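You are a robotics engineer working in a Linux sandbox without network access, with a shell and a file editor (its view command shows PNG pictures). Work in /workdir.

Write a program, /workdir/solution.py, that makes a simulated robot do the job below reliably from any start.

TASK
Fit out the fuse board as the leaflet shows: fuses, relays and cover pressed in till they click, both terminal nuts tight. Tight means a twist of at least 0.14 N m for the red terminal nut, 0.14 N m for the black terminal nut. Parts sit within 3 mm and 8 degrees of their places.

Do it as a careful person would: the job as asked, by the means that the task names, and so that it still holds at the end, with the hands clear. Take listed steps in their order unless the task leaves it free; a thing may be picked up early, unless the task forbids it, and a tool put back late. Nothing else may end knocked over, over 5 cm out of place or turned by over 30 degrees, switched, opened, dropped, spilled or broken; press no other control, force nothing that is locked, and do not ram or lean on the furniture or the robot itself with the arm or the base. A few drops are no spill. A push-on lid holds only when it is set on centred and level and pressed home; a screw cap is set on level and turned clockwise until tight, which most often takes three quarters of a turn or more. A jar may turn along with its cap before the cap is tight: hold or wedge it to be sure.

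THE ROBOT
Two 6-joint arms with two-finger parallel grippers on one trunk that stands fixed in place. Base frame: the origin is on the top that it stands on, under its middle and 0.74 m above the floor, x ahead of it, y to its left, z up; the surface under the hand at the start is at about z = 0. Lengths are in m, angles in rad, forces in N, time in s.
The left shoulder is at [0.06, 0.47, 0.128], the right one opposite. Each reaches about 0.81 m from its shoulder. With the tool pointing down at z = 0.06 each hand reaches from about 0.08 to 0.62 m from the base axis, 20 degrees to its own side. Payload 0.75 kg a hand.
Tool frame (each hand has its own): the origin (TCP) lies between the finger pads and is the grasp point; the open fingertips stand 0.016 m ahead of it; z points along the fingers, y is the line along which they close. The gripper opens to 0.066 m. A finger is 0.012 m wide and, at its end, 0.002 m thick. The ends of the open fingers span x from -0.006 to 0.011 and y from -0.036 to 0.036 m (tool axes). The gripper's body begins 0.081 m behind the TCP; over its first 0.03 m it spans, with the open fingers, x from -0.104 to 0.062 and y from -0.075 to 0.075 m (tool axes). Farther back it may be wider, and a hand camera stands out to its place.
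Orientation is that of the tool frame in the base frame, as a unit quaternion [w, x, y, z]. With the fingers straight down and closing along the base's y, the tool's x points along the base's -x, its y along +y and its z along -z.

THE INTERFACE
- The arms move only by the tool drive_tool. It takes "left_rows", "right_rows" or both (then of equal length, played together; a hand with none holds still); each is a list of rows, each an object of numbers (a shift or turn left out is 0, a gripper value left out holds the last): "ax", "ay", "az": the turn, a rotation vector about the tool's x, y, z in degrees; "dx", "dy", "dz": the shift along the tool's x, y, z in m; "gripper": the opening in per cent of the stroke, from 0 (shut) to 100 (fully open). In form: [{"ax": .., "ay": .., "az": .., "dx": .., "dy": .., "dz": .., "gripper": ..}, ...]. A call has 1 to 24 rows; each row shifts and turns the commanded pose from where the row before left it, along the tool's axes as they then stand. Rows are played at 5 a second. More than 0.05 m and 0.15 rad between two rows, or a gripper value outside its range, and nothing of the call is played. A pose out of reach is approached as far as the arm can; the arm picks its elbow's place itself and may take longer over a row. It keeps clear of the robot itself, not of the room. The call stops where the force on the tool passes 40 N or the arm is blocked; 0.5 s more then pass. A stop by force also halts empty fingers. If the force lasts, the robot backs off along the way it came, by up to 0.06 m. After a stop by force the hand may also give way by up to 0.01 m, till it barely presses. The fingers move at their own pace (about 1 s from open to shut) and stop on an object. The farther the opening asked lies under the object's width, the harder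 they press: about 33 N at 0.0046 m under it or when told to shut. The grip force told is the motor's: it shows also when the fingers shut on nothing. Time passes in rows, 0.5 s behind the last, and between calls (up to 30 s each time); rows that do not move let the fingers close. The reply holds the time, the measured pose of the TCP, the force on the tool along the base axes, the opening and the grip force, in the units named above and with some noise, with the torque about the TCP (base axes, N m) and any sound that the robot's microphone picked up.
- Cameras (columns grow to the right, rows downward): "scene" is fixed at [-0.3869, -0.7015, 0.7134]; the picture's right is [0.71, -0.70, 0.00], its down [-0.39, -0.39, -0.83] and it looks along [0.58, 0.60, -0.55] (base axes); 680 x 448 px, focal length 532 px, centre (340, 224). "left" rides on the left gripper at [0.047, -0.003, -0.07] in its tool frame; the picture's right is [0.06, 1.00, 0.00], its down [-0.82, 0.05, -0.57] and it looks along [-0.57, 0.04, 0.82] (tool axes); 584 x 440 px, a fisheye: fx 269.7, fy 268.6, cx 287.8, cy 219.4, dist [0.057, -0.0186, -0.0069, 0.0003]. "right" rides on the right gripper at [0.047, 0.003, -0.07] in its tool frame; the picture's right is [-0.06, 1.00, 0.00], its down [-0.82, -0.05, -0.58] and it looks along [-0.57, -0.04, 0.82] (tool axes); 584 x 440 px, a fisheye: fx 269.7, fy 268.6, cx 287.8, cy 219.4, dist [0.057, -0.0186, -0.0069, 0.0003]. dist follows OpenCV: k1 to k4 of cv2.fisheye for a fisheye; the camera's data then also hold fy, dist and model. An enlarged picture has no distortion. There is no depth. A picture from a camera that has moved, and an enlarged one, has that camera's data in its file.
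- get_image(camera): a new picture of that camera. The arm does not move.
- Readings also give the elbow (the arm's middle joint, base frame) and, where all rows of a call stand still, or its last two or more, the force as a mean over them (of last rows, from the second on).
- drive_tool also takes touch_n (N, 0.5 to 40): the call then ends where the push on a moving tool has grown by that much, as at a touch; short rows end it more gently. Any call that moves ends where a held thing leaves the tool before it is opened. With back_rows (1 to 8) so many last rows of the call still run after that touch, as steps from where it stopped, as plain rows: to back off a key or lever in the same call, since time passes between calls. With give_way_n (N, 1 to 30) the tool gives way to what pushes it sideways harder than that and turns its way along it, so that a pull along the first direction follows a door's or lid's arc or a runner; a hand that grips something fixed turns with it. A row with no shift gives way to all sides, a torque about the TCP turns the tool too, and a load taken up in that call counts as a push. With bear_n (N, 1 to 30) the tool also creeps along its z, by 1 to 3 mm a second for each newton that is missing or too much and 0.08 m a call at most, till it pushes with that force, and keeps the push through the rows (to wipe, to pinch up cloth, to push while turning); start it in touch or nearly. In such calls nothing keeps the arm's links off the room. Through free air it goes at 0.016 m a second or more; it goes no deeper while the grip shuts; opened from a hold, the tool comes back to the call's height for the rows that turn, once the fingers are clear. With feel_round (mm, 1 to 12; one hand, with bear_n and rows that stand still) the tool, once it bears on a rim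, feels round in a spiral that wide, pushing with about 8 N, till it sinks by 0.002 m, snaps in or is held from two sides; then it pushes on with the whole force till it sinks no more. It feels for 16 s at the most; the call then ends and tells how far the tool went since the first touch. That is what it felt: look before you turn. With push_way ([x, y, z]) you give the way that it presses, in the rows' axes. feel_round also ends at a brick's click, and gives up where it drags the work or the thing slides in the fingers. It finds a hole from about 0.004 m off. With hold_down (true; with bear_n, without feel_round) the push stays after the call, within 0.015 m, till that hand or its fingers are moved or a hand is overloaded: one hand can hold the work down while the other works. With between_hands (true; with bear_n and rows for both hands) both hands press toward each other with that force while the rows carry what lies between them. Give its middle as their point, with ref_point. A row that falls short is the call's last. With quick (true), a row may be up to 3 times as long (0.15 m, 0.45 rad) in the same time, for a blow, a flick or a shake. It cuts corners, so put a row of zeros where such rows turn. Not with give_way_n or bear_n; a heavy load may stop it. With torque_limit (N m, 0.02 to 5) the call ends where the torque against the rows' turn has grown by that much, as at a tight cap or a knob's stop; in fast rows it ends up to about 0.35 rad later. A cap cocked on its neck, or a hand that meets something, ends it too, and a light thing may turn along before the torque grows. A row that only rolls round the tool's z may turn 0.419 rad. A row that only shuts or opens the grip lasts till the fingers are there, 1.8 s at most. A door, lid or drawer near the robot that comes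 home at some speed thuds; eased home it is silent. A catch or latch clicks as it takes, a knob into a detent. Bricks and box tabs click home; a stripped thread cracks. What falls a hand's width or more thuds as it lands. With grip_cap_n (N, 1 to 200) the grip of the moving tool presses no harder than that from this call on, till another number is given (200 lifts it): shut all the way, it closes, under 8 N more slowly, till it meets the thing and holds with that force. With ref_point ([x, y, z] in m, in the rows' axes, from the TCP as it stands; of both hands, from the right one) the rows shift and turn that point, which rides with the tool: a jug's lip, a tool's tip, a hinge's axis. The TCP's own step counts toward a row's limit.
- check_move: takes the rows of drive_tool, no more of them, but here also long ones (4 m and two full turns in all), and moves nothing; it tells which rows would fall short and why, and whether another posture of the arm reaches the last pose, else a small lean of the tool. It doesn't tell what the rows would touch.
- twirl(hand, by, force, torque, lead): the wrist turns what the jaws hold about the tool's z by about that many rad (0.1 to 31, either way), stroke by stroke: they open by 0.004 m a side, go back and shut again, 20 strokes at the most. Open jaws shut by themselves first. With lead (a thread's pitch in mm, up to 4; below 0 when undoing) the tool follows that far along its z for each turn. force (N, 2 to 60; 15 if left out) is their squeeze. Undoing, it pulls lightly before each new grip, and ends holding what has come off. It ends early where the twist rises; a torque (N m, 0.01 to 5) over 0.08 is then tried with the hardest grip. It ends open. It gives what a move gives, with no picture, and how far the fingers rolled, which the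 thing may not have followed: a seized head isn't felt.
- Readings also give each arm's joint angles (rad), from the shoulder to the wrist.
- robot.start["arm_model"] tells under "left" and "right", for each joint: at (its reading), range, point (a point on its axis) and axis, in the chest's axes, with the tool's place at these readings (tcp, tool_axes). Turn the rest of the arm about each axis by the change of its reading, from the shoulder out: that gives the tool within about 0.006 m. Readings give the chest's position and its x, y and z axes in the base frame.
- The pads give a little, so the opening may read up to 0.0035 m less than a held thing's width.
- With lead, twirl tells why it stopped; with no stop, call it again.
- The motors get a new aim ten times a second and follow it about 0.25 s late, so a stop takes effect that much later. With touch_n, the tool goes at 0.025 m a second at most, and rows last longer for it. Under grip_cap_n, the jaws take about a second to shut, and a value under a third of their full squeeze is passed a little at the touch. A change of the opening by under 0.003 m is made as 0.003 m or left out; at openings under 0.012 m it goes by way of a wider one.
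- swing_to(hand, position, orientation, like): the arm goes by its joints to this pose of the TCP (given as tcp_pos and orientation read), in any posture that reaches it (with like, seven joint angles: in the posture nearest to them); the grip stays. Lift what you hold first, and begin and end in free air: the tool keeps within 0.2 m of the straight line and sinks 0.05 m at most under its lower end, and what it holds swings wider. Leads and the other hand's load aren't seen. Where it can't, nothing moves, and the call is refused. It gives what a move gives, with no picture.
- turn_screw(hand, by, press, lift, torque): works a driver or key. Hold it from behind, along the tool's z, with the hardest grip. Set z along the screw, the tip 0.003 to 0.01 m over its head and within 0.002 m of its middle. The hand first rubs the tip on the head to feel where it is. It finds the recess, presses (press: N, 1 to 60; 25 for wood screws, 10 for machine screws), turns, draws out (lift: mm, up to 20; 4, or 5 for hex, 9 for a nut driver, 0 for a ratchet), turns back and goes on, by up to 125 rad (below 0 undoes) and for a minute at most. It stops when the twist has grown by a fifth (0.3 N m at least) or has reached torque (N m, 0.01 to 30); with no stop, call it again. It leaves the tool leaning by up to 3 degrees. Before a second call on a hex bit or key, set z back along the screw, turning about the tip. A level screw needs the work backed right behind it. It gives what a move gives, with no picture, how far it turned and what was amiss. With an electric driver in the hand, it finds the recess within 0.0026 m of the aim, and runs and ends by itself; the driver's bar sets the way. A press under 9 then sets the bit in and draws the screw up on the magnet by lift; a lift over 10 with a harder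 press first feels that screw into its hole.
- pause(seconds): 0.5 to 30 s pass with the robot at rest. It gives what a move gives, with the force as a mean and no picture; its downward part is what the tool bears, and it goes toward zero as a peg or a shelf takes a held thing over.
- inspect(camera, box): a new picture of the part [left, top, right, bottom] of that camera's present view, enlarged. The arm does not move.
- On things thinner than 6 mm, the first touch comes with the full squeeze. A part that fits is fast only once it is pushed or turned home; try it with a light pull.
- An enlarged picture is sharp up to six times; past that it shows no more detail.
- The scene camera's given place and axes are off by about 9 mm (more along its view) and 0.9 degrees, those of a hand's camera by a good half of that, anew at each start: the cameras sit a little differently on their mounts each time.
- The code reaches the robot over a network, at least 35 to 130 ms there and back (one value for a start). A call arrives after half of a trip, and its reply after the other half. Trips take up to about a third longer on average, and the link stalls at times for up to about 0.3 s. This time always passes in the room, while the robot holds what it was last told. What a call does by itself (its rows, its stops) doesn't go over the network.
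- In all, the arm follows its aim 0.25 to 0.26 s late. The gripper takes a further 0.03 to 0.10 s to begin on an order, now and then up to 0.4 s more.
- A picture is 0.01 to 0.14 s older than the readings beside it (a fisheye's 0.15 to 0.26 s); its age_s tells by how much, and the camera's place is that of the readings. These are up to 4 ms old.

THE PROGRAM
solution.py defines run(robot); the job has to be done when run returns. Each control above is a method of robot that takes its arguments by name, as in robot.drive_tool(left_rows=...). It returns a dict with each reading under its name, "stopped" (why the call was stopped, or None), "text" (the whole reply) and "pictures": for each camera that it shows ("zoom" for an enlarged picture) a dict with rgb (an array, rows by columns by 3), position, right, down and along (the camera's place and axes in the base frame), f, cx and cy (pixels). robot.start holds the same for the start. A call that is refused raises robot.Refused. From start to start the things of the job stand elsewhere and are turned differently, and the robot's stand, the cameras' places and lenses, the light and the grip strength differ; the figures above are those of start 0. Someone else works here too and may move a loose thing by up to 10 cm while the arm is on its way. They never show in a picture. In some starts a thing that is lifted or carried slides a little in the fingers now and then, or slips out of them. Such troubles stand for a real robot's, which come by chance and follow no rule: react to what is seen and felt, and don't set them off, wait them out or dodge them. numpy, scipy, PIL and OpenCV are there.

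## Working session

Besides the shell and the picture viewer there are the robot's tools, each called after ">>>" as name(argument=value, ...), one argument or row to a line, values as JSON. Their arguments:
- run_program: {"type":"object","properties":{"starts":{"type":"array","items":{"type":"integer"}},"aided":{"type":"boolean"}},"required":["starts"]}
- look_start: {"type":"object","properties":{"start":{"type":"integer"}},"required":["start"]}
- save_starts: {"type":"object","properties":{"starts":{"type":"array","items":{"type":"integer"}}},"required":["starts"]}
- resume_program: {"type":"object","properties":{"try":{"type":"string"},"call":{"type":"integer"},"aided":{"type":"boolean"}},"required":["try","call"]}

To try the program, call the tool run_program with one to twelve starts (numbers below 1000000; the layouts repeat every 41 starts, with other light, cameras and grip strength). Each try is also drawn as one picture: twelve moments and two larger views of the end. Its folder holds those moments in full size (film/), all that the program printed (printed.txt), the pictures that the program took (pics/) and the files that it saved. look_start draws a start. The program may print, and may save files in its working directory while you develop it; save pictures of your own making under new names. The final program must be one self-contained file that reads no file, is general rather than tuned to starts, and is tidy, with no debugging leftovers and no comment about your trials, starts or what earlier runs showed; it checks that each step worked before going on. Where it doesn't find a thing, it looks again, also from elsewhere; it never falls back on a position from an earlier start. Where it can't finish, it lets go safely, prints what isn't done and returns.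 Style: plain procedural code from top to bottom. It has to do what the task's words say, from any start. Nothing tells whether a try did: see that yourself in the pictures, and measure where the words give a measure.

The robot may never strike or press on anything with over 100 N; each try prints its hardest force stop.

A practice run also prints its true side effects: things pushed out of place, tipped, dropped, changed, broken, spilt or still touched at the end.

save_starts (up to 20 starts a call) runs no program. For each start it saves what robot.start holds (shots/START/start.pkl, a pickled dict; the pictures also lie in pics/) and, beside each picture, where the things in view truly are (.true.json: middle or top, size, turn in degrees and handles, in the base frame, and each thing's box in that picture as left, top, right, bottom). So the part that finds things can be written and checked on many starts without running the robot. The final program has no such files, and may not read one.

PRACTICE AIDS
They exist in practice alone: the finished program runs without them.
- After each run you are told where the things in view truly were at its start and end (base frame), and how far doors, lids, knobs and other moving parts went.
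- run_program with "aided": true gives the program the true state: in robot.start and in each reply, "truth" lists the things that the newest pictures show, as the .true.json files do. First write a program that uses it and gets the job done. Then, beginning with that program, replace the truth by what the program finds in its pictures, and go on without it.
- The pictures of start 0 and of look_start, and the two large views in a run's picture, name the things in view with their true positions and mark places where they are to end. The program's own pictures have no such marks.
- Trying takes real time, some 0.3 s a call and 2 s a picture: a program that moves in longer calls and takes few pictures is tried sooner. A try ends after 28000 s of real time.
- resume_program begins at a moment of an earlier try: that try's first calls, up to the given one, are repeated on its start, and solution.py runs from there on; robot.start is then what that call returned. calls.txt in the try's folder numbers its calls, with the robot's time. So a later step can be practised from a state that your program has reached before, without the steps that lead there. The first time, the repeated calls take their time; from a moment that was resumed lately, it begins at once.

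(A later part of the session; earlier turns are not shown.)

View /workdir/view/a.png

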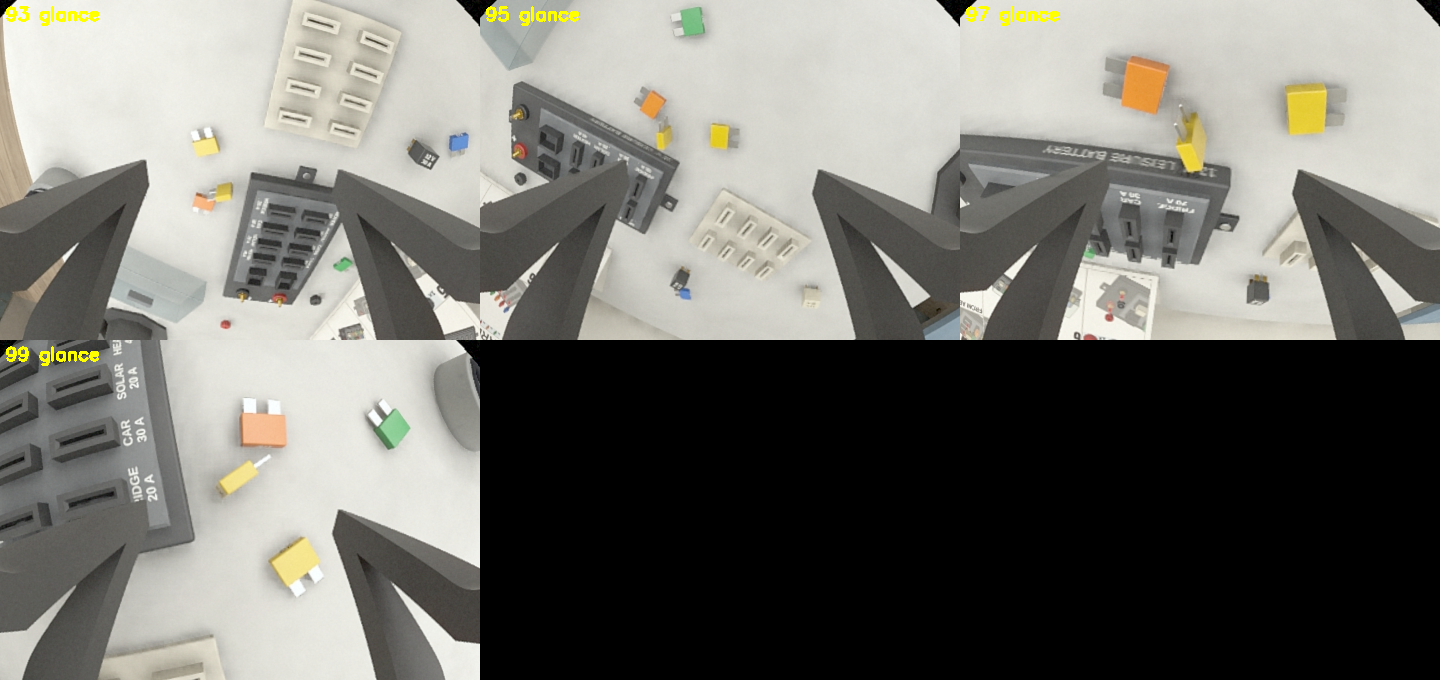

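```bash
cd /workdir; wc -l src/*; ls dev | head -100; ls | head -80
```

```text
  314 src/p1_arms.py
  247 src/p2_edges.py
   73 src/p3_things.py
  139 src/p4_space.py
  220 src/p5_survey.py
  351 src/p6_parts.py
  180 src/p7_plan.py
  290 src/p8_hands.py
   99 src/p9_job.py
 1913 total
V5.pkl
__pycache__
aerr.py
bcal.py
bcal2.py
bcal3.py
bcal4.py
bcal5.py
brief.py
build.py
cam.py
dbg.py
e1.py
e2.py
ed.py
fr.py
kin.py
leaf.py
lib0.py
mkboards.py
mock.py
mont.py
off.py
pv.py
rec.py
sheet.py
sol.py
sol_old.py
t1.py
t10.py
t11.py
t12.py
t13.py
t14.py
t15.py
t16.py
t17.py
t18.py
t19.py
t2.py
t20.py
t21.py
t22.py
t23.py
t24.py
t25.py
t26.py
t27.py
t28.py
t29.py
t3.py
t30.py
t31.py
t32.py
t33.py
t34.py
t35.py
t36.py
t37.py
t38.py
t39.py
t4.py
t40.py
t41.py
t42.py
t43.py
t44.py
t45.py
t46.py
t47.py
t48.py
t49.py
t5.py
t50.py
t51.py
t52.py
t53.py
t54.py
t55.py
t56.py
t57.py
t58.py
t59.py
t6.py
t60.py
t61.py
t62.py
t63.py
t64.py
t65.py
t66.py
t67.py
t68.py
t69.py
t7.py
t70.py
t71.py
t8.py
t9.py
t_kin.py
dev
pics
runs
shots
solution.py
src
start0
view
```

```bash
cd /workdir/src; cat p1*.py p2*.py
```

```text
"""Fits out the fuse board: fuses, relays, terminal nuts and cover, in the leaflet's order.

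The arms' readings are calibrated against the board, which is fixed. Each part is found with the
hand cameras, gripped so that it can be turned upright, measured in the fingers and put in.
Poses are 4 x 4 matrices in the base frame; lengths are in metres unless a name says otherwise.
"""
from types import SimpleNamespace as Record

import cv2
import numpy as np
from scipy.spatial.transform import Rotation

MM = 0.001
DEG = np.pi / 180
X, Y, Z = 0, 1, 2


class Setback(Exception):
    """A step did not work; it can be tried again after a new look."""


class Lost(Setback):
    """A search of the whole table did not find a part."""


# ---------------------------------------------------------------- poses

def spin(axis, angle):
    angle = np.asarray(angle, float)
    pose = np.tile(np.eye(4), angle.shape + (1, 1))
    i, j = (axis + 1) % 3, (axis + 2) % 3
    pose[..., i, i] = pose[..., j, j] = np.cos(angle)
    pose[..., j, i], pose[..., i, j] = np.sin(angle), -np.sin(angle)
    return pose


def shift(x=0.0, y=0.0, z=0.0):
    pose = np.tile(np.eye(4), np.broadcast(x, y, z).shape + (1, 1))
    pose[..., 0, 3], pose[..., 1, 3], pose[..., 2, 3] = x, y, z
    return pose


def on_table(x, y, yaw):
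    return shift(x, y) @ spin(Z, yaw)


def from_twist(twist):
    """The pose of a rotation vector followed by a translation."""
    twist = np.asarray(twist, float)
    pose = shift(twist[..., 3], twist[..., 4], twist[..., 5])
    pose[..., :3, :3] = Rotation.from_rotvec(twist[..., :3]).as_matrix()
    return pose


def to_twist(pose):
    return np.concatenate([Rotation.from_matrix(pose[..., :3, :3]).as_rotvec(), pose[..., :3, 3]], -1)


def inverse(pose):
    return np.linalg.inv(pose)


def carry(pose, points):
    return points @ np.swapaxes(pose[..., :3, :3], -1, -2) + pose[..., None, :3, 3]


def length(vectors):
    return np.linalg.norm(vectors, axis=-1)


def unit(vectors):
    return vectors / np.maximum(length(vectors), 1e-12)[..., None]


def apart(first, second):
    """Distance and angle between two poses."""
    twist = to_twist(inverse(first) @ second)
    return length(twist[..., 3:]), length(twist[..., :3])


def grid(*axes):
    return [values.ravel() for values in np.meshgrid(*axes, indexing="ij")]


# ---------------------------------------------------------------- kinematics

UPPER_ARM, ELBOW_SET, FOREARM, HAND = 0.30594, 0.1974, 0.3, 0.2
JOINT_LOW = np.array([-2.6, -1.6, 0.3, -2.9, 0.3, -2.95])
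JOINT_HIGH = np.array([2.6, 1.12, 2.9, 2.9, 2.12, 2.95])
STIFFNESS = np.array([70.0, 290.0, 230.0, 65.0, 105.0, 30.0])
FRICTION = np.array([2.2, 6.5, 6.3, 2.0, 1.8, 1.0]) * 1e-3
ELBOW_SLACK = np.array([0, 0, 0.015, 0, 0, 0])
STROKE = 0.066

# An arm's errors: joint offsets, sag under gravity, the camera's mount and the arm's foot.
OFFSETS, SAG, MOUNT, FOOT = slice(0, 6), slice(6, 10), slice(10, 16), slice(16, 22)
ERROR_SPREAD = np.r_[[0.035] * 6, 0.002, 0.003, 0.01, 0.01, [0.008] * 3, 0.004, 0.004, 0.006,
                     [0.003] * 3, 0.003, 0.003, 0.001]
NO_ERRORS = np.zeros(22)


def droop(joints, errors):
    """How far each joint truly is from its reading."""
    _, shoulder, elbow, roll, pitch, _ = np.moveaxis(joints, -1, 0)
    slope = shoulder + elbow
    hand = np.cos(pitch) * np.sin(slope) + np.sin(pitch) * np.cos(roll) * np.cos(slope)
    on_elbow = 3.2 * np.sin(slope) + 0.5 * hand
    loads = [6.0 * np.sin(shoulder + ELBOW_SET) + on_elbow - 4.0, on_elbow - 3.0,
             -0.5 * np.sin(slope) * np.sin(pitch) * np.sin(roll),
             0.5 * (np.cos(slope) * np.sin(pitch) + np.sin(slope) * np.cos(pitch) * np.cos(roll))]
    result = np.zeros_like(joints) + errors[OFFSETS]
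    result[..., 1:5] += np.stack(loads, -1) * errors[SAG]
    return result


def link_poses(arm, joints, errors=None):
    """Upper arm, forearm and tool at these joint readings."""
    errors = arm.errors if errors is None else errors
    angles = np.moveaxis(joints + droop(joints, errors), -1, 0)
    upper = arm.shoulder @ from_twist(errors[FOOT]) @ spin(Z, angles[0]) @ spin(Y, angles[1] + ELBOW_SET)
    fore = upper @ shift(z=UPPER_ARM) @ spin(Y, angles[2] - ELBOW_SET)
    tool = fore @ shift(z=FOREARM) @ spin(Z, angles[3]) @ spin(Y, angles[4]) @ spin(Z, angles[5]) @ shift(z=HAND)
    return upper, fore, tool


def tool_pose(arm, joints=None, errors=None):
    return link_poses(arm, arm.joints if joints is None else joints, errors)[2]


def corner_angle(side, base, opposite):
    """An angle of a triangle; it goes negative where the sides are too short to meet."""
    cosine = (side ** 2 + base ** 2 - opposite ** 2) / (2 * side * base)
    return np.arccos(np.clip(cosine, -1, 1)) - np.arccosh(np.maximum(cosine, 1))


def solve_joints(arm, tool, errors=None):
    """The joint readings that bring the tool to a pose; they pass their limits where it is out of reach."""
    errors = arm.errors if errors is None else errors
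    wrist = inverse(arm.shoulder @ from_twist(errors[FOOT])) @ tool @ shift(z=-HAND)
    x, y, z = np.moveaxis(wrist[..., :3, 3], -1, 0)
    span, lean, waist = length(wrist[..., :3, 3]), np.arctan2(np.hypot(x, y), z), np.arctan2(y, x)
    upper, fore = lean - corner_angle(UPPER_ARM, span, FOREARM), lean + corner_angle(FOREARM, span, UPPER_ARM)
    rest = spin(Y, -fore) @ spin(Z, -waist) @ wrist
    angles = np.stack([waist, upper - ELBOW_SET, fore - upper + ELBOW_SET,
                       np.arctan2(rest[..., 1, 2], rest[..., 0, 2]), np.arccos(np.clip(rest[..., 2, 2], -1, 1)),
                       np.arctan2(rest[..., 2, 1], -rest[..., 2, 0])], -1)
    return angles - droop(angles - errors[OFFSETS], errors)


def joint_room(joints):
    """The distance from the nearest joint limit; negative beyond it."""
    return np.minimum(joints - JOINT_LOW, JOINT_HIGH - joints).min(-1)


def push_lead(arm, joints, force):
    """How far the soft joints must be led for the tool to push with this force."""
    moved = tool_pose(arm, joints + 1e-5 * np.eye(6))[:, :3, 3] - tool_pose(arm, joints)[:3, 3]
    return moved @ force / 1e-5 / STIFFNESS


# ---------------------------------------------------------------- motion

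def camera_frame(picture):
    pose = shift(*picture["position"])
    axes = np.array([picture["right"], picture["down"], picture["along"]]).T
    pose[:3, :3] = Rotation.from_matrix(axes).as_matrix()
    return pose


def take_readings(arm, reply):
    w, x, y, z = reply[arm.name + "_orientation"]
    tool = shift(*reply[arm.name + "_tcp_pos"])
    tool[:3, :3] = Rotation.from_quat([x, y, z, w]).as_matrix()
    arm.joints = solve_joints(arm, tool, NO_ERRORS)
    arm.width = reply[arm.name + "_grip_width"]
    arm.twist = reply[arm.name + "_wrist_torque"][2]
    arm.bearing = reply[arm.name + "_wrist_force"][2]
    arm.stopped = reply["stopped"] or ("out of reach" if "out of reach" in reply["text"] else None)
    arm.sounds.append(str(reply.get("heard", "")))


def make_arm(robot, name, side, sounds):
    arm = Record(robot=robot, name=name, side=side, shoulder=shift(0.06, 0.47 * side, 0.128),
                 rest=np.array([-0.12 * side, -0.75, 1.75, 0, 1.5, 0]), errors=NO_ERRORS.copy(),
                 held=None, in_hand=None, plan=None, sounds=sounds, verdicts={})
    take_readings(arm, robot.start)
    arm.aim = arm.joints
    arm.mount = inverse(tool_pose(arm)) @ camera_frame(robot.start["pictures"][name])
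    return arm


def steps_along(arm, path):
    poses = tool_pose(arm, path, NO_ERRORS)
    return to_twist(inverse(poses[:-1]) @ poses[1:])


def as_rows(steps):
    return [dict(zip(("ax", "ay", "az", "dx", "dy", "dz"), map(float, np.r_[step[:3] / DEG, step[3:]]))) for step in steps]


def rows_through(arm, aims, pace):
    """Rows that take the commanded pose from the arm's aim through these joint values."""
    rows = []
    for start, end in zip([arm.aim, *aims], aims):
        count = 1
        while True:
            steps = steps_along(arm, np.linspace(start, end, count + 1))
            excess = max(length(steps[:, 3:]).max() / (0.047 * pace), length(steps[:, :3]).max() / 0.145,
                         np.abs(end - start).max() / count / 0.16)
            if excess <= 1:
                break
            count = max(count + 1, int(count * excess))
        rows += as_rows(steps)
    return rows


def allowed(arm, route):
    """Whether the robot lets the arm run through these joint values: it keeps a bent arm well off its own foot."""
    if max(joints[2] for joints in route) < 2.1:
        return True
    legs = [np.linspace(start, end, 24 // len(route) + 1)[1:] for start, end in zip([arm.aim, *route], route)]
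    rows, key = as_rows(steps_along(arm, np.vstack([arm.aim, *legs]))), np.round([arm.aim, *route], 3).tobytes()
    if key not in arm.verdicts:
        try:
            arm.verdicts[key] = "fall short" not in arm.robot.check_move(**{arm.name + "_rows": rows})["text"]
        except arm.robot.Refused:
            arm.verdicts[key] = False
    return arm.verdicts[key]


def drive(arm, aims, opening=None, pace=1.0, **options):
    """Command a list of joint values. Tells whether the arm got through without a stop."""
    rows = rows_through(arm, aims, pace)
    if opening is not None:
        rows[0]["gripper"] = float(np.clip(100 * opening / STROKE, 0, 100))
    for first in range(0, len(rows), 24):
        take_readings(arm, arm.robot.drive_tool(**{arm.name + "_rows": rows[first:first + 24]}, **options))
        if arm.stopped:
            arm.aim = arm.joints
            return False
    arm.aim = aims[-1]
    return True


def led_aims(arm, path):
    """The commands that take the joints along a path against their friction."""
    pull, aims = np.zeros(6), []
    for joints, step in zip(path, np.diff([arm.joints, *path], axis=0)):
        pull = np.clip(pull + step / 0.0015, -1, 1)
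        load = 6.0 * np.sin(joints[1] + ELBOW_SET) + 3.2 * np.sin(joints[1] + joints[2])
        aims.append(joints + pull * (FRICTION + 0.001 * abs(load) * np.eye(6)[1]))
    return aims


def follow(arm, path, opening=None, pace=1.0, in_air=True):
    """Run along joint readings and come to rest at the last, with the friction's lead taken off.

    The commanded pose drifts, so in free air the readings tell where it has got to.
    """
    aims = led_aims(arm, path)
    last_step = aims[-1] - (aims[-2] if len(aims) > 1 else arm.aim)
    if np.abs(last_step).max() > 0.06:
        aims.insert(-1, aims[-1] - last_step * 0.03 / np.abs(last_step).max())
    if not drive(arm, aims + [aims[-1], path[-1]], opening, pace):
        if arm.stopped != "out of reach" or apart(tool_pose(arm), tool_pose(arm, path[-1]))[0] > 0.005:
            raise Setback(f"the {arm.name} arm was stopped: {arm.stopped}")
    if in_air:
        arm.aim = arm.joints + np.clip(0.2 * (path[-1] - arm.joints), -FRICTION / 2, FRICTION / 2)


def straight(arm, goal, step=0.012):
    """Joint readings along the straight way of the tool to a pose."""
    start = tool_pose(arm)
    twist = to_twist(inverse(start) @ goal)
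    count = int(max(length(twist[3:]) / step, length(twist[:3]) / 0.1)) + 1
    path = solve_joints(arm, start @ from_twist(np.arange(1, count + 1)[:, None] / count * twist))
    if joint_room(path).min() < -0.07:
        raise Setback(f"the {arm.name} arm cannot reach there")
    return path


def glide(arm, goal, opening=None, tolerance=np.inf):
    """Move the tool straight and correct its place to within a tolerance; where it bears on something, stop pushing."""
    for slack in (1, 1, 1.3, 1.7, 2.2, 3):
        follow(arm, straight(arm, goal), opening)
        tool = tool_pose(arm)
        if arm.bearing > 8 and tool[2, 3] > goal[2, 3] + MM:
            drive(arm, [arm.aim + push_lead(arm, arm.joints, np.array([0, 0, arm.bearing]))])
            arm.aim = arm.joints
            return
        if length((goal - tool)[:3, 3] * [1, 1, 0.6]) < slack * tolerance:
            return
        if apart(tool, goal)[1] < 0.6 * DEG:
            goal = shift(*(goal - tool)[:3, 3]) @ tool


def rise(arm, height):
    """Lift the tool straight up or, where the arm is too stretched for that, from the shoulder."""
    goal = shift(z=height) @ tool_pose(arm)
    if joint_room(solve_joints(arm, goal)) > -0.05:
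        glide(arm, goal)
    else:
        follow(arm, [arm.joints - 2 * height * np.eye(6)[1]])


def creep(arm, goal):
    """Move the tool slowly and straight where it may be in touch with something."""
    follow(arm, straight(arm, goal, step=0.003), in_air=False)


def set_fingers(arm, opening, squeeze=200):
    reply = arm.robot.drive_tool(**{arm.name + "_rows": [{"gripper": float(100 * opening / STROKE)}]},
                                 grip_cap_n=squeeze)
    take_readings(arm, reply)


# ---------------------------------------------------------------- cameras

def project(lens, points):
    """Pixels of points given in the fisheye camera's frame."""
    radius = np.maximum(np.hypot(points[..., 0], points[..., 1]), 1e-9)
    angle = np.minimum(np.arctan2(radius, points[..., 2]), 1.45)
    scale = angle * np.polyval(lens.bend, angle ** 2) / radius
    return lens.centre + lens.focal * points[..., :2] * scale[..., None]


def sight_rays(lens, pixels):
    flat = (pixels - lens.centre) / lens.focal
    angle = radius = np.maximum(length(flat), 1e-9)
    for _ in range(8):
        angle = np.minimum(radius / np.polyval(lens.bend, angle ** 2), 1.45)
    return np.concatenate([flat * (np.sin(angle) / radius)[..., None], np.cos(angle)[..., None]], -1)


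def camera_pose(arm, joints, errors=None):
    errors = arm.errors if errors is None else errors
    return tool_pose(arm, joints, errors) @ arm.mount @ from_twist(errors[MOUNT])


def pixels_of(view, points):
    return project(view.lens, carry(inverse(view.pose), points))


def point_at_height(view, pixels, height):
    rays = sight_rays(view.lens, np.asarray(pixels, float)) @ view.pose[:3, :3].T
    return view.pose[:3, 3] + rays * ((height - view.pose[2, 3]) / np.minimum(rays[..., 2:], -1e-3))


def sample(image, pixels):
    pixels = np.asarray(pixels, np.float32)
    values = cv2.remap(image, pixels.reshape(len(pixels), -1, 2), None, cv2.INTER_LINEAR)
    return values.reshape(pixels.shape[:-1] + image.shape[2:])


def blur(image, sigma):
    return cv2.GaussianBlur(image, (0, 0), sigma)


def grown(mask, pixels):
    return cv2.dilate(mask.astype(np.uint8), cv2.getStructuringElement(cv2.MORPH_ELLIPSE, (2 * pixels + 1,) * 2)) > 0


def closed(mask, pixels):
    return ~grown(~grown(mask, pixels), pixels)


def opened(mask, pixels):
    return ~closed(~mask, pixels)


def paint_hull(mask, pixels, value, grow=0):
    hull = cv2.convexHull(np.round(pixels).astype(np.int32))
    cv2.fillConvexPoly(mask, hull, value)
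    if grow:
        cv2.polylines(mask, [hull], True, value, 2 * grow)


def finger_points(width, depths, across):
    """For each finger, points on its inner and outer side at these depths behind its tip, in the tool frame."""
    depth, share, outer = grid(depths, across, [0, 1])
    x = (1 - share) * (-0.6 * MM - 0.38 * depth) + share * (9.7 * MM + 0.2 * depth)
    y = width / 2 + np.where(outer, 1.5 * MM + 0.44 * depth, 0.1 * np.maximum(depth - 0.012, 0))
    return [np.stack([x, sign * y, 16.3 * MM - depth], -1) for sign in (-1, 1)]


def make_view(arm, picture):
    lens = Record(focal=np.array([picture["f"], picture["fy"]]), centre=np.array([picture["cx"], picture["cy"]]),
                  bend=np.r_[picture["dist"][::-1], 1.0])
    rgb = picture["rgb"].astype(np.float32)
    joints = solve_joints(arm, camera_frame(picture) @ inverse(arm.mount), NO_ERRORS)
    view = Record(arm=arm, joints=joints, width=arm.width, lens=lens, rgb=rgb,
                  grey=blur(np.log(rgb.mean(2) + 12), 0.7))
    place_view(view)
    return view


def place_view(view):
    """Work out, with the present calibration, where a view was taken and what the fingers hide."""
    view.pose = camera_pose(view.arm, view.joints)
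    view.free = np.zeros(view.grey.shape, np.float32)
    cv2.circle(view.free, tuple(int(c) for c in view.lens.centre), 298, 1, -1)
    tool = tool_pose(view.arm, view.joints)
    for points, side in zip(finger_points(view.width, np.arange(0, 0.08, 0.005), [0, 0.5, 1]), (-1, 1)):
        knuckle = np.stack(grid([0.0, 0.028], side * (view.width / 2 + np.array([0.015, 0.06])), [-0.03, -0.06]), -1)
        for hull in (points, np.vstack([points[-48:], knuckle])):
            paint_hull(view.free, pixels_of(view, carry(tool, hull)), 0, 2)


def look(arm):
    reply = arm.robot.get_image(camera=arm.name)
    arm.sounds.append(str(reply.get("heard", "")))
    return make_view(arm, reply["pictures"][arm.name])


# ---------------------------------------------------------------- edge models
# A model lists points on edges, with the two faces that meet there and the way the picture
# changes across the edge (1 rising, -1 falling, 0 not used) as an outline and as a crease.

def edge_samples(start, end, first, second, signs, step):
    count = max(1, int(length(end - start) / step))
    return [[*(start + (end - start) * (k + 0.5) / count), *unit(end - start), *first, *second, *signs]
            for k in range(count)]


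def prism_edges(corners_mm, bottom_mm, top_mm, top=(1, 0), bottom=(1, 0), sides=(1, 0), step_mm=4):
    corners = np.c_[corners_mm, np.zeros(len(corners_mm))] * MM
    following = np.roll(corners, -1, 0)
    normals = np.cross(unit(following - corners), [0, 0, 1])
    up, samples = np.array([0, 0, 1.0]), []
    low, high = up * bottom_mm * MM, up * top_mm * MM
    for start, end, normal, before in zip(corners, following, normals, np.roll(normals, 1, 0)):
        samples += edge_samples(start + high, end + high, up, normal, top, step_mm * MM)
        samples += edge_samples(start + low, end + low, normal, -up, bottom, step_mm * MM)
        samples += edge_samples(start + low, start + high, before, normal, sides, step_mm * MM)
    samples = np.array(samples)
    return samples[samples[:, 12:].any(1)]


def box(x, y, half_x, half_y, bottom, top):
    """Lowest and highest corner of a box given in millimetres."""
    return np.array([[x - half_x, y - half_y, bottom], [x + half_x, y + half_y, top]]) * MM


def box_corners(solid):
    return np.stack(grid(*solid.T), -1)


def box_edges(solid, **signs):
    (x0, y0, z0), (x1, y1, z1) = solid / MM
    return prism_edges([(x0, y0), (x1, y0), (x1, y1), (x0, y1)], z0, z1, **signs)


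def circle(x, y, radius, count=24):
    angles = np.arange(count) * 2 * np.pi / count
    return np.c_[x + radius * np.cos(angles), y + radius * np.sin(angles)]


def make_model(edges, solids=(), rounding=0.0, grazing=0.0):
    """grazing: a face seen at less than this slope mirrors its surroundings, so that its outline is not used."""
    return Record(edges=np.vstack(edges), solids=np.reshape(solids, (-1, 2, 3)), rounding=rounding, grazing=grazing)


def finger_model(width):
    """The outlines of both fingers as their hand's camera sees them."""
    lines = [([-0.3, -0.2, 16.3], [-17.2, 4.7, -28.7], [-0.5, -1, 0], 2.5), ([0.7, 0, 16.3], [8.4, 0, 16.3], [0, -1, 0], 1.2),
             ([9.42, 0, 16.3], [15.85, 14.35, -15.7], [1, 1, 0], 2.0)]
    samples = []
    for mirror in ([1, -1, 1], [1, 1, 1]):
        for start, end, outward, step in lines:
            start, end = (np.array([start, end]) * MM + [0, width / 2, 0]) * mirror
            out = unit(np.cross(end - start, [0.047, 0, -0.069] - start))
            out *= np.sign(out @ np.multiply(outward, mirror))
            toward = np.cross(out, unit(end - start))
            toward *= np.sign(toward @ ([0.047, 0, -0.069] - start))
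            samples += edge_samples(start, end, unit(out + toward), unit(out - toward), (1, 0), step * MM)
    return make_model([samples])


def hidden_by(solids, points, eye):
    toward = unit(eye - points) + 1e-9
    crossings = (solids[None] - (points + toward * 1.2 * MM)[:, None, None]) / toward[:, None, None]
    return (crossings.max(2).min(2) > np.maximum(crossings.min(2).max(2), 0)).any(1)


def visible_edges(model, pose, view, free):
    """The edge points in sight: pixels, directions across them, their signs, and how they move with the pose."""
    seen = inverse(view.pose) @ pose
    eye = inverse(seen)[:3, 3]
    points, along, first, second, signs = np.split(model.edges, [3, 6, 9, 12], 1)
    facing = [(unit(eye - points) * face).sum(1) for face in (first, second)]
    outline = (facing[0] > 0) != (facing[1] > 0)
    sign = np.where(outline, signs[:, 0] * (np.maximum(*facing) > model.grazing), signs[:, 1] * (np.minimum(*facing) > 0.25))
    pixels = project(view.lens, carry(seen, points))
    keep = (sign != 0) & (sample(free, pixels) > 0.99) & (pixels > 4).all(1) & (pixels < np.array(free.shape[::-1]) - 5).all(1)
    keep[keep] = ~hidden_by(model.solids, points[keep], eye)
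    away = np.where(outline[:, None], second + first, second - first)[keep]
    points, pixels = points[keep], pixels[keep]
    motion = np.stack([project(view.lens, carry(seen, points + 1e-6 * e)) - pixels for e in np.eye(3)], -1) / 1e-6
    across = unit(np.einsum("nij,nj->ni", motion, along[keep]))[:, ::-1] * [1, -1]
    across *= np.sign(np.einsum("ni,nij,nj->n", across, motion, away))[:, None]
    slope = np.einsum("ni,nij->nj", across, motion)
    pixels = pixels + across * (model.rounding * outline[keep] * length(slope))[:, None]
    return Record(pixels=pixels, across=across, sign=sign[keep], outline=outline[keep],
                  slopes=np.c_[np.cross(points, slope), slope])


def edge_offsets(image, edges, reach, faintest):
    """How far the picture's edge lies from each edge point, in pixels; NaN where there is none."""
    if len(edges.pixels) == 0:
        return np.zeros(0)
    steps = np.arange(-reach - 1, reach + 1.1, 0.5)
    line = edges.pixels[:, None] + steps[:, None] * edges.across[:, None]
    along = edges.across[:, None, ::-1] * [1, -1]
    profile = sum(sample(image, line + k * along) for k in (-1.2, 0, 1.2)) / 3
    rise = profile[:, 2:] - profile[:, :-2]
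    rise = length(rise) if rise.ndim == 3 else rise * edges.sign[:, None]
    peak = (rise[:, 1:-1] >= rise[:, :-2]) & (rise[:, 1:-1] > rise[:, 2:]) & (rise[:, 1:-1] > faintest)
    merit = peak * np.sqrt(np.abs(rise[:, 1:-1])) * np.exp(-(steps[2:-2] / reach) ** 2)
    rows, best = np.arange(len(rise)), merit.argmax(1)
    left, middle, right = (rise[rows, best + k] for k in range(3))
    offsets = steps[best + 2] + 0.25 * (left - right) / np.minimum(left - 2 * middle + right, -1e-9)
    return np.where(peak.any(1), offsets, np.nan)


def fit_edges(model, pose, shots, reaches, spread, faintest=0.03, axes=None):
    """Fit a model to (view, image, free mask) shots. spread: how far the pose may go, as a twist in some pose's axes."""
    turn = np.eye(6) if axes is None else np.kron(np.eye(2), (inverse(axes) @ pose)[:3, :3])
    start, prior = pose, turn.T / np.square(spread) @ turn
    for reach in reaches:
        found = [visible_edges(model, pose, view, free) for view, _, free in shots]
        offsets = np.concatenate([edge_offsets(shot[1], edges, reach, faintest) for shot, edges in zip(shots, found)])
        slopes = np.vstack([edges.slopes for edges in found])[np.isfinite(offsets)]
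        total, offsets = len(offsets), offsets[np.isfinite(offsets)]
        gone, step = to_twist(inverse(start) @ pose), np.zeros(6)
        for _ in range(4):
            weights = 1 / (1 + ((offsets - slopes @ step) / max(0.5, reach / 4)) ** 2) / (0.3 + reach / 4) ** 2
            knowledge = slopes.T * weights @ slopes
            step = np.linalg.solve(knowledge + prior, slopes.T * weights @ offsets - prior @ gone)
        pose = pose @ from_twist(step)
    matched = int((np.abs(offsets - slopes @ step) < 0.7).sum())
    return Record(pose=pose, knowledge=knowledge, matched=matched, share=matched / max(total, 1))


def search_edges(model, guesses, shot, reach, count=3):
    """Slide each guessed pose over the picture; return the few poses whose edges then lie best."""
    view, image, free = shot
    soft = blur(image, 2.0)
    gradients = [cv2.Sobel(soft, -1, *order) / 8 * free for order in ((1, 0), (0, 1))]
    moves = np.stack(grid(*[np.arange(-reach, reach + 1, 2.0)] * 2), -1)
    results = []
    for guess in guesses:
        edges = visible_edges(model, guess, view, np.ones_like(free))
        some = slice(None, None, len(edges.pixels) // 120 + 1)
        spots, across = edges.pixels[some] + moves[:, None], (edges.across * edges.sign[:, None])[some]
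        if len(across):
            rise = sample(gradients[0], spots) * across[:, 0] + sample(gradients[1], spots) * across[:, 1]
            scores = np.clip(rise, -0.06, 0.06).mean(1)
            before, after = sight_rays(view.lens, edges.pixels.mean(0) + np.array([[0, 0], moves[scores.argmax()]]))
            turn = from_twist(np.r_[np.cross(before, after), 0, 0, 0])
            results.append((scores.max(), view.pose @ turn @ inverse(view.pose) @ guess))
    return [pose for _, pose in sorted(results, key=lambda result: -result[0])[:count]]
```

```bash
cd /workdir/src; cat p3*.py p4*.py
```

```text
# ---------------------------------------------------------------- the things of the job
# The board's frame has its origin on the table under the board's middle, x toward the studs
# and y toward the back row. Sizes are in millimetres.

SLOTS = [(-106 + 33 * column, row) for row in (24, -24) for column in range(4)]
SOCKETS = [(40, -26), (40, 26)]
STUDS = [(110, -36), (110, 36)]
BOARD_BASE = box(0, 0, 139.6, 71.5, 0, 17.9)
BOARD_TABS = [box(side * 150.7, 0, 11.1, 11.9, 0, 3.9) for side in (-1, 1)]
HOUSINGS = ([box(x, y, 6.58, 17.9, 26, 38.45) for x, y in SLOTS]
            + [box(x, y, 17.55, 14.6, 26, 41.4) for x, y in SOCKETS])
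BOARD = make_model(
    [box_edges(solid, bottom=(0, 0), sides=(0, 0), step_mm=5) for solid in [BOARD_BASE, *BOARD_TABS]]
    + [box_edges(solid, top=(1, -1), sides=(0, 0), step_mm=3.2) for solid in HOUSINGS]
    + [box_edges(solid, top=(-1, crease), bottom=(0, 0), sides=(0, 0), step_mm=step) for solid, crease, step in
       [(box(-28, 0, 100, 60, 20, 24), 0, 5), (box(131.7, -18.1, 5, 2.5, 17, 17.9), -1, 2.5)]]
    + [prism_edges(circle(*stud, radius), 20, top, top=(-1, crease), bottom=(0, 0), sides=(0, 0))
       for stud, radius, top, crease in [(STUDS[0], 8.05, 29.4, -1), (STUDS[1], 13.1, 26.9, 0)]],
    [BOARD_BASE, *HOUSINGS])
BOARD_OUTLINE = make_model([box_edges(BOARD_BASE, step_mm=5)] + [box_edges(solid, step_mm=12) for solid in HOUSINGS],
                           BOARD.solids)
BOARD_SOLIDS = ([box(0, 0, 140, 72, 0, 20), box(-28, 0, 100, 60, 0, 26), box(0, 0, 162, 12, 0, 4.5), *HOUSINGS]
                + [box(0, 0, 155, 4, 0, 7)] + [box(x, y, half, half, 0, top) for x, y in STUDS for half, top in ((13, 29.5), (3, 43))])
RACK_SOLIDS = [box(-280, -10, 75, 60, 0, 8)] + [box(-332.5 + 35 * column, row, 6.6, 18.1, 0, 21) for column in range(4) for row in (20, -40)]

# The leaflet's frame has its origin under the sheet's middle and y pointing away from the reader.
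LEAFLET_SHEET = shift(y=-0.0965) @ spin(X, 63.2 * DEG)
LEAFLET_FACE = box(0, 150, 215, 152, 0, 0)
LEAFLET_SOLID = box(0, 150, 215, 155, -150, 2)


def rectangle(half_x, half_y):
    return np.array([(-half_x, -half_y), (half_x, -half_y), (half_x, half_y), (-half_x, half_y)])


def make_kind(name, core, half_height, rounding, legs, **more):
    """A kind of part, in a frame at the middle of the body that is gripped, with z up as it sits on the board.

    core and half_height: the body without its rounded edges; legs: boxes for the rest of the part.
    rest: its pose on the table; ends: the turns that leave its body looking the same;
    entry, catch, dip: the heights over its seat at which it meets the board, above which it counts as
    caught on a rim, and to which it is lowered before it is pressed.
    """
    hull = np.vstack([np.c_[core, np.full(len(core), z)] for z in (-half_height, half_height)]) * MM
    half = hull.max(0) + rounding * MM
    solids = [np.array([-half, half]), *legs]
    skin = [np.stack(grid(*[np.linspace(low, high, int((high - low) / 0.02) + 2) for low, high in solid.T]), -1) for solid in solids]
    lying = [shift(z=half[0]) @ spin(Y, 90 * DEG)] if name in ("relay", "terminal nut") else []
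    return Record(name=name, rests=[more["rest"], *lying], half=half, hull=hull, solids=solids, skin=np.vstack(skin), **more,
                  model=make_model([prism_edges(core, -half_height, half_height, step_mm=1.5)], (), rounding * MM, 0.4 * (name == "fuse")),
                  legs=make_model([box_edges(leg, step_mm=1.5) for leg in legs], solids[:1]))


BLADE_Y = 8
FUSE = make_kind("fuse", rectangle(3.2, 13.2), 9.2, 1.3, [box(0, y, 0.4, 4, -23.5, -10.5) for y in (-BLADE_Y, BLADE_Y)],
                 rest=shift(z=4.5 * MM) @ spin(Y, 90 * DEG), ends=spin(Y, np.arange(2) * np.pi), entry=12.5 * MM, catch=10.3 * MM, dip=4 * MM)
RELAY = make_kind("relay", rectangle(13.2, 10.2), 12.2, 0.8, [box(0, 0, 10.7, 9.3, -23, -13)],
                  rest=shift(z=23 * MM), ends=spin(Y, np.arange(4) * np.pi / 2), entry=15.5 * MM, catch=2 * MM, dip=-MM)
NUT = make_kind("terminal nut", circle(0, 0, 11.1), 5.3, 0.7, [box(0, 0, 7, 7, -10, -6)],
                rest=shift(z=10 * MM), ends=spin(Y, np.arange(2) * np.pi), entry=13.1 * MM, catch=9.5 * MM, dip=6.5 * MM)
COVER = make_kind("cover", rectangle(23.5, 5.5), 6.5, 1.5, [box(0, 0, 103.5, 63.5, -57, -8)],
                  rest=shift(z=57 * MM), ends=spin(Y, np.zeros(1)), entry=6 * MM, catch=3 * MM, dip=0)
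NUT_HOLE = make_model([prism_edges(circle(0, 0, 3.2), 5, 6, top=(1, 1), bottom=(0, 0), sides=(0, 0))])
COVER.model = make_model([box_edges(COVER.solids[1], step_mm=3)])

# What the leaflet asks for, in its order: colour, kind and seat on the board.
FUSE_COLOURS = ["blue", "red", "orange", "green", "yellow", "green", "yellow", "orange"]
STEPS = ([(colour, FUSE, (*slot, 49.2)) for colour, slot in zip(FUSE_COLOURS, SLOTS)]
         + [(colour, RELAY, (*socket, 49)) for colour, socket in zip(("cream", "black"), SOCKETS)]
         + [(colour, NUT, (*stud, 39.4)) for colour, stud in zip(("black", "red"), STUDS)]
         + [("clear", COVER, (-28, 0, 77))])


# ---------------------------------------------------------------- room to move

def spheres(x, y, z, radius):
    return np.stack(grid(x, y, z, [radius]), -1) * MM


HAND_BODY = np.vstack([
    spheres([-13, 13], np.linspace(-65, 65, 9), [-93], 15), spheres([-84, -62, -40], [-8, 8], [-110], 24),
    spheres([-70], [0], [-140], 30), spheres([50], [-6, 6], [-84], 17), spheres([0], [0], [-135, -165, -200], 45)])
HAND_CORNERS = np.array([[-0.084, 0, -0.11], [-0.07, 0, -0.14], [0, 0.065, -0.093], [0, -0.065, -0.093]])
FOREARM_BODY = spheres([0], [0], np.linspace(0, 260, 7), 42)
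FOOT_PLATE = box(0, 0, 102, 42.3, -128, -118)


def finger_spheres(width):
    tips = finger_points(width, np.array([0, 3, 6, 10, 14, 19, 24, 30]) * MM, np.linspace(0, 1, 5))
    roots = finger_points(width, np.arange(38, 80, 9) * MM, np.linspace(0, 1, 5))
    return np.vstack([np.c_[points, np.full(len(points), radius)]
                      for group, radius in ((tips, 0), (roots, 5 * MM)) for points in group])


def obstacle(pose, solid, rounding=0.0):
    middle = pose @ shift(*solid.mean(0))
    half = (solid[1] - solid[0]) / 2
    return Record(inward=inverse(middle), half=half, rounding=rounding, middle=middle[:3, 3],
                  reach=np.abs(middle[:3, :3]) @ half + rounding + 0.04)


def foot_plates(arm):
    """The four poses of the strips that make up an arm's eight-sided foot."""
    return arm.shoulder @ from_twist(arm.errors[FOOT]) @ spin(Z, np.arange(4) * 45 * DEG)


def obstacles_for(job, arm, ignore=None, planning=False):
    """All that an arm must keep clear of. Plans reckon with the other arm at rest."""
    other = job.arms[1] if arm is job.arms[0] else job.arms[0]
    upper, fore, tool = link_poses(other, other.rest if planning else other.joints)
    found = [obstacle(upper, box(0, 0, 0, 0, 0, 306), 0.06), obstacle(fore, box(0, 0, 0, 0, 0, 300), 0.06),
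             obstacle(tool, box(-20, 0, 80, 70, -200, 0), 0.03),
             obstacle(np.eye(4), box(0, 0, 0, 0, 0, 900), 0.028), obstacle(np.eye(4), box(0, 0, 22, 22, 0, 60), 0.028),
             obstacle(arm.shoulder, box(-50, 0, 75, 25, -128, 0), 0.05)]
    found += [obstacle(pose, FOOT_PLATE, 0.003) for pose in foot_plates(arm)]
    found += [obstacle(pose, solid) for pose, solids in job.fixtures.values() for solid in solids]
    return found + [obstacle(part.pose, solid) for part in job.parts
                    if part.pose is not None and part is not ignore and part is not arm.held
                    for solid in part.kind.solids]


def gaps(centres, radii, obstacles, floor=0.0):
    """The least distance of each set of spheres from the table and the obstacles, up to 4 cm."""
    points, sizes = centres.reshape(-1, 3), np.broadcast_to(radii, centres.shape[:-1]).ravel()
    gap = np.minimum(points[:, 2] - sizes - floor, 0.04)
    low, high = points.min(0) - sizes.max(), points.max(0) + sizes.max()
    x, y, z = np.ascontiguousarray(points.T)
    for thing in obstacles:
        if (thing.middle + thing.reach < low).any() or (thing.middle - thing.reach > high).any():
            continue
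        near = np.flatnonzero(z - sizes < thing.middle[2] + thing.reach[2])
        near = near[(np.abs(x[near] - thing.middle[0]) < thing.reach[0] + sizes[near])
                    & (np.abs(y[near] - thing.middle[1]) < thing.reach[1] + sizes[near])]
        beyond = np.abs(carry(thing.inward, points[near])) - thing.half
        distance = length(np.maximum(beyond, 0)) + np.minimum(beyond.max(1), 0)
        gap[near] = np.minimum(gap[near], distance - thing.rounding - sizes[near])
    return gap.reshape(centres.shape[:-1]).min(-1)


def clearance(arm, joints, width, obstacles, load=None, fingers=True):
    """The room around the arm at each set of joint readings; load: points of a held part, in the tool frame."""
    result = np.full(len(joints), -1.0)
    usable = joint_room(joints) > -0.1
    if usable.any():
        _, fore, tool = link_poses(arm, joints[usable])
        hand = np.vstack([HAND_BODY] + [finger_spheres(width)] * fingers + ([] if load is None else [np.c_[load, 0 * load[:, 0]]]))
        centres = np.concatenate([carry(tool, hand[:, :3]), carry(fore, FOREARM_BODY[:, :3])], 1)
        corners = carry(inverse(fore) @ tool, HAND_CORNERS)
        off_forearm = 2 * (length(corners - np.clip(corners, [0, 0, 0], [0, 0, 0.26])).min(1) - 0.055)
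        result[usable] = np.minimum(off_forearm, gaps(centres, np.r_[hand[:, 3], FOREARM_BODY[:, 3]], obstacles))
    return result


def load_of(arm):
    return None if arm.held is None else carry(arm.in_hand, arm.held.kind.skin)


def effort(start, goal):
    return (np.abs(goal - start) * [2, 2, 2, 1, 1, 0.6]).sum(-1)


def route_is_free(arm, route, obstacles, margin):
    """Whether a route keeps a margin from everything, but for its ends, where the margin grows."""
    joints = np.vstack([np.linspace(start, end, int(effort(start, end) / 0.09) + 2) for start, end in zip(route, route[1:])])
    room = clearance(arm, joints, arm.width, obstacles, load_of(arm))
    needed = np.minimum(room[0] + margin * effort(joints[0], joints), room[-1] + margin * effort(joints[-1], joints))
    return (room >= np.minimum(needed - 0.002, margin)).all() and (room[1:-1] > -1).all()


def ways_out(arm, joints):
    """Postures above and behind a posture."""
    tool, ways = tool_pose(arm, joints), np.array([0.03, 0.07, 0.14])
    raised = solve_joints(arm, np.concatenate([shift(z=ways) @ tool, tool @ shift(z=-ways)]))
    lifted = joints - np.outer([0.02, 0.15, 0.35, 0.6], np.eye(6)[1])
    return [way for way in [*raised, *lifted, joints - 0.25 * np.eye(6)[4]] if joint_room(way) > -0.05]


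def travel(job, arm, goal, opening=None):
    """Go to a set of joint readings, lifting the arm over whatever is in the way."""
    obstacles = obstacles_for(job, arm)
    for margin in (0.025, 0.008, 0.002):
        exits, entries = ([way for way in ways_out(arm, end) if route_is_free(arm, [end, way], obstacles, margin)]
                          for end in (arm.joints, goal))
        routes = sorted(([first, last] for first in exits for last in entries),
                        key=lambda route: effort(np.array([arm.joints, *route]), np.array([*route, goal])).sum())
        for index in job.random.integers(len(routes), size=120) if routes else ():
            first, last = routes[index]
            middle = first + job.random.uniform(0.2, 0.8) * (last - first) + job.random.normal([0, -0.3, 0, 0, 0, 0], 0.35)
            routes.append([first, np.clip(middle, JOINT_LOW, JOINT_HIGH), last])
        for route in [[], *routes]:
            if route_is_free(arm, [arm.joints, *route, goal], obstacles, margin) and allowed(arm, [*route, goal]):
                return follow(arm, [*route, goal], opening)
    raise Setback(f"the {arm.name} arm finds no free way")


def use(job, arm):
    """Get the other arm out of this one's way."""
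    other = job.arms[1] if arm is job.arms[0] else job.arms[0]
    if effort(other.joints, other.rest) > 0.4:
        travel(job, other, other.rest)


def viewpoints(arm, target, distance, slants):
    """Joint readings from which the camera sees a point just above the fingertips, and the camera's places."""
    bearing, slant, roll = grid(np.arange(12) * 30 * DEG, np.array(slants) * DEG, np.arange(18) * 20 * DEG)
    camera = (shift(*target) @ spin(Z, bearing) @ spin(Y, slant) @ shift(z=distance)
              @ spin(X, np.pi) @ spin(Z, roll) @ spin(X, -17 * DEG))
    joints = solve_joints(arm, camera @ inverse(arm.mount @ from_twist(arm.errors[MOUNT])))
    reachable = joint_room(joints) > 0.05
    return joints[reachable], camera[reachable, :3, 3]
```

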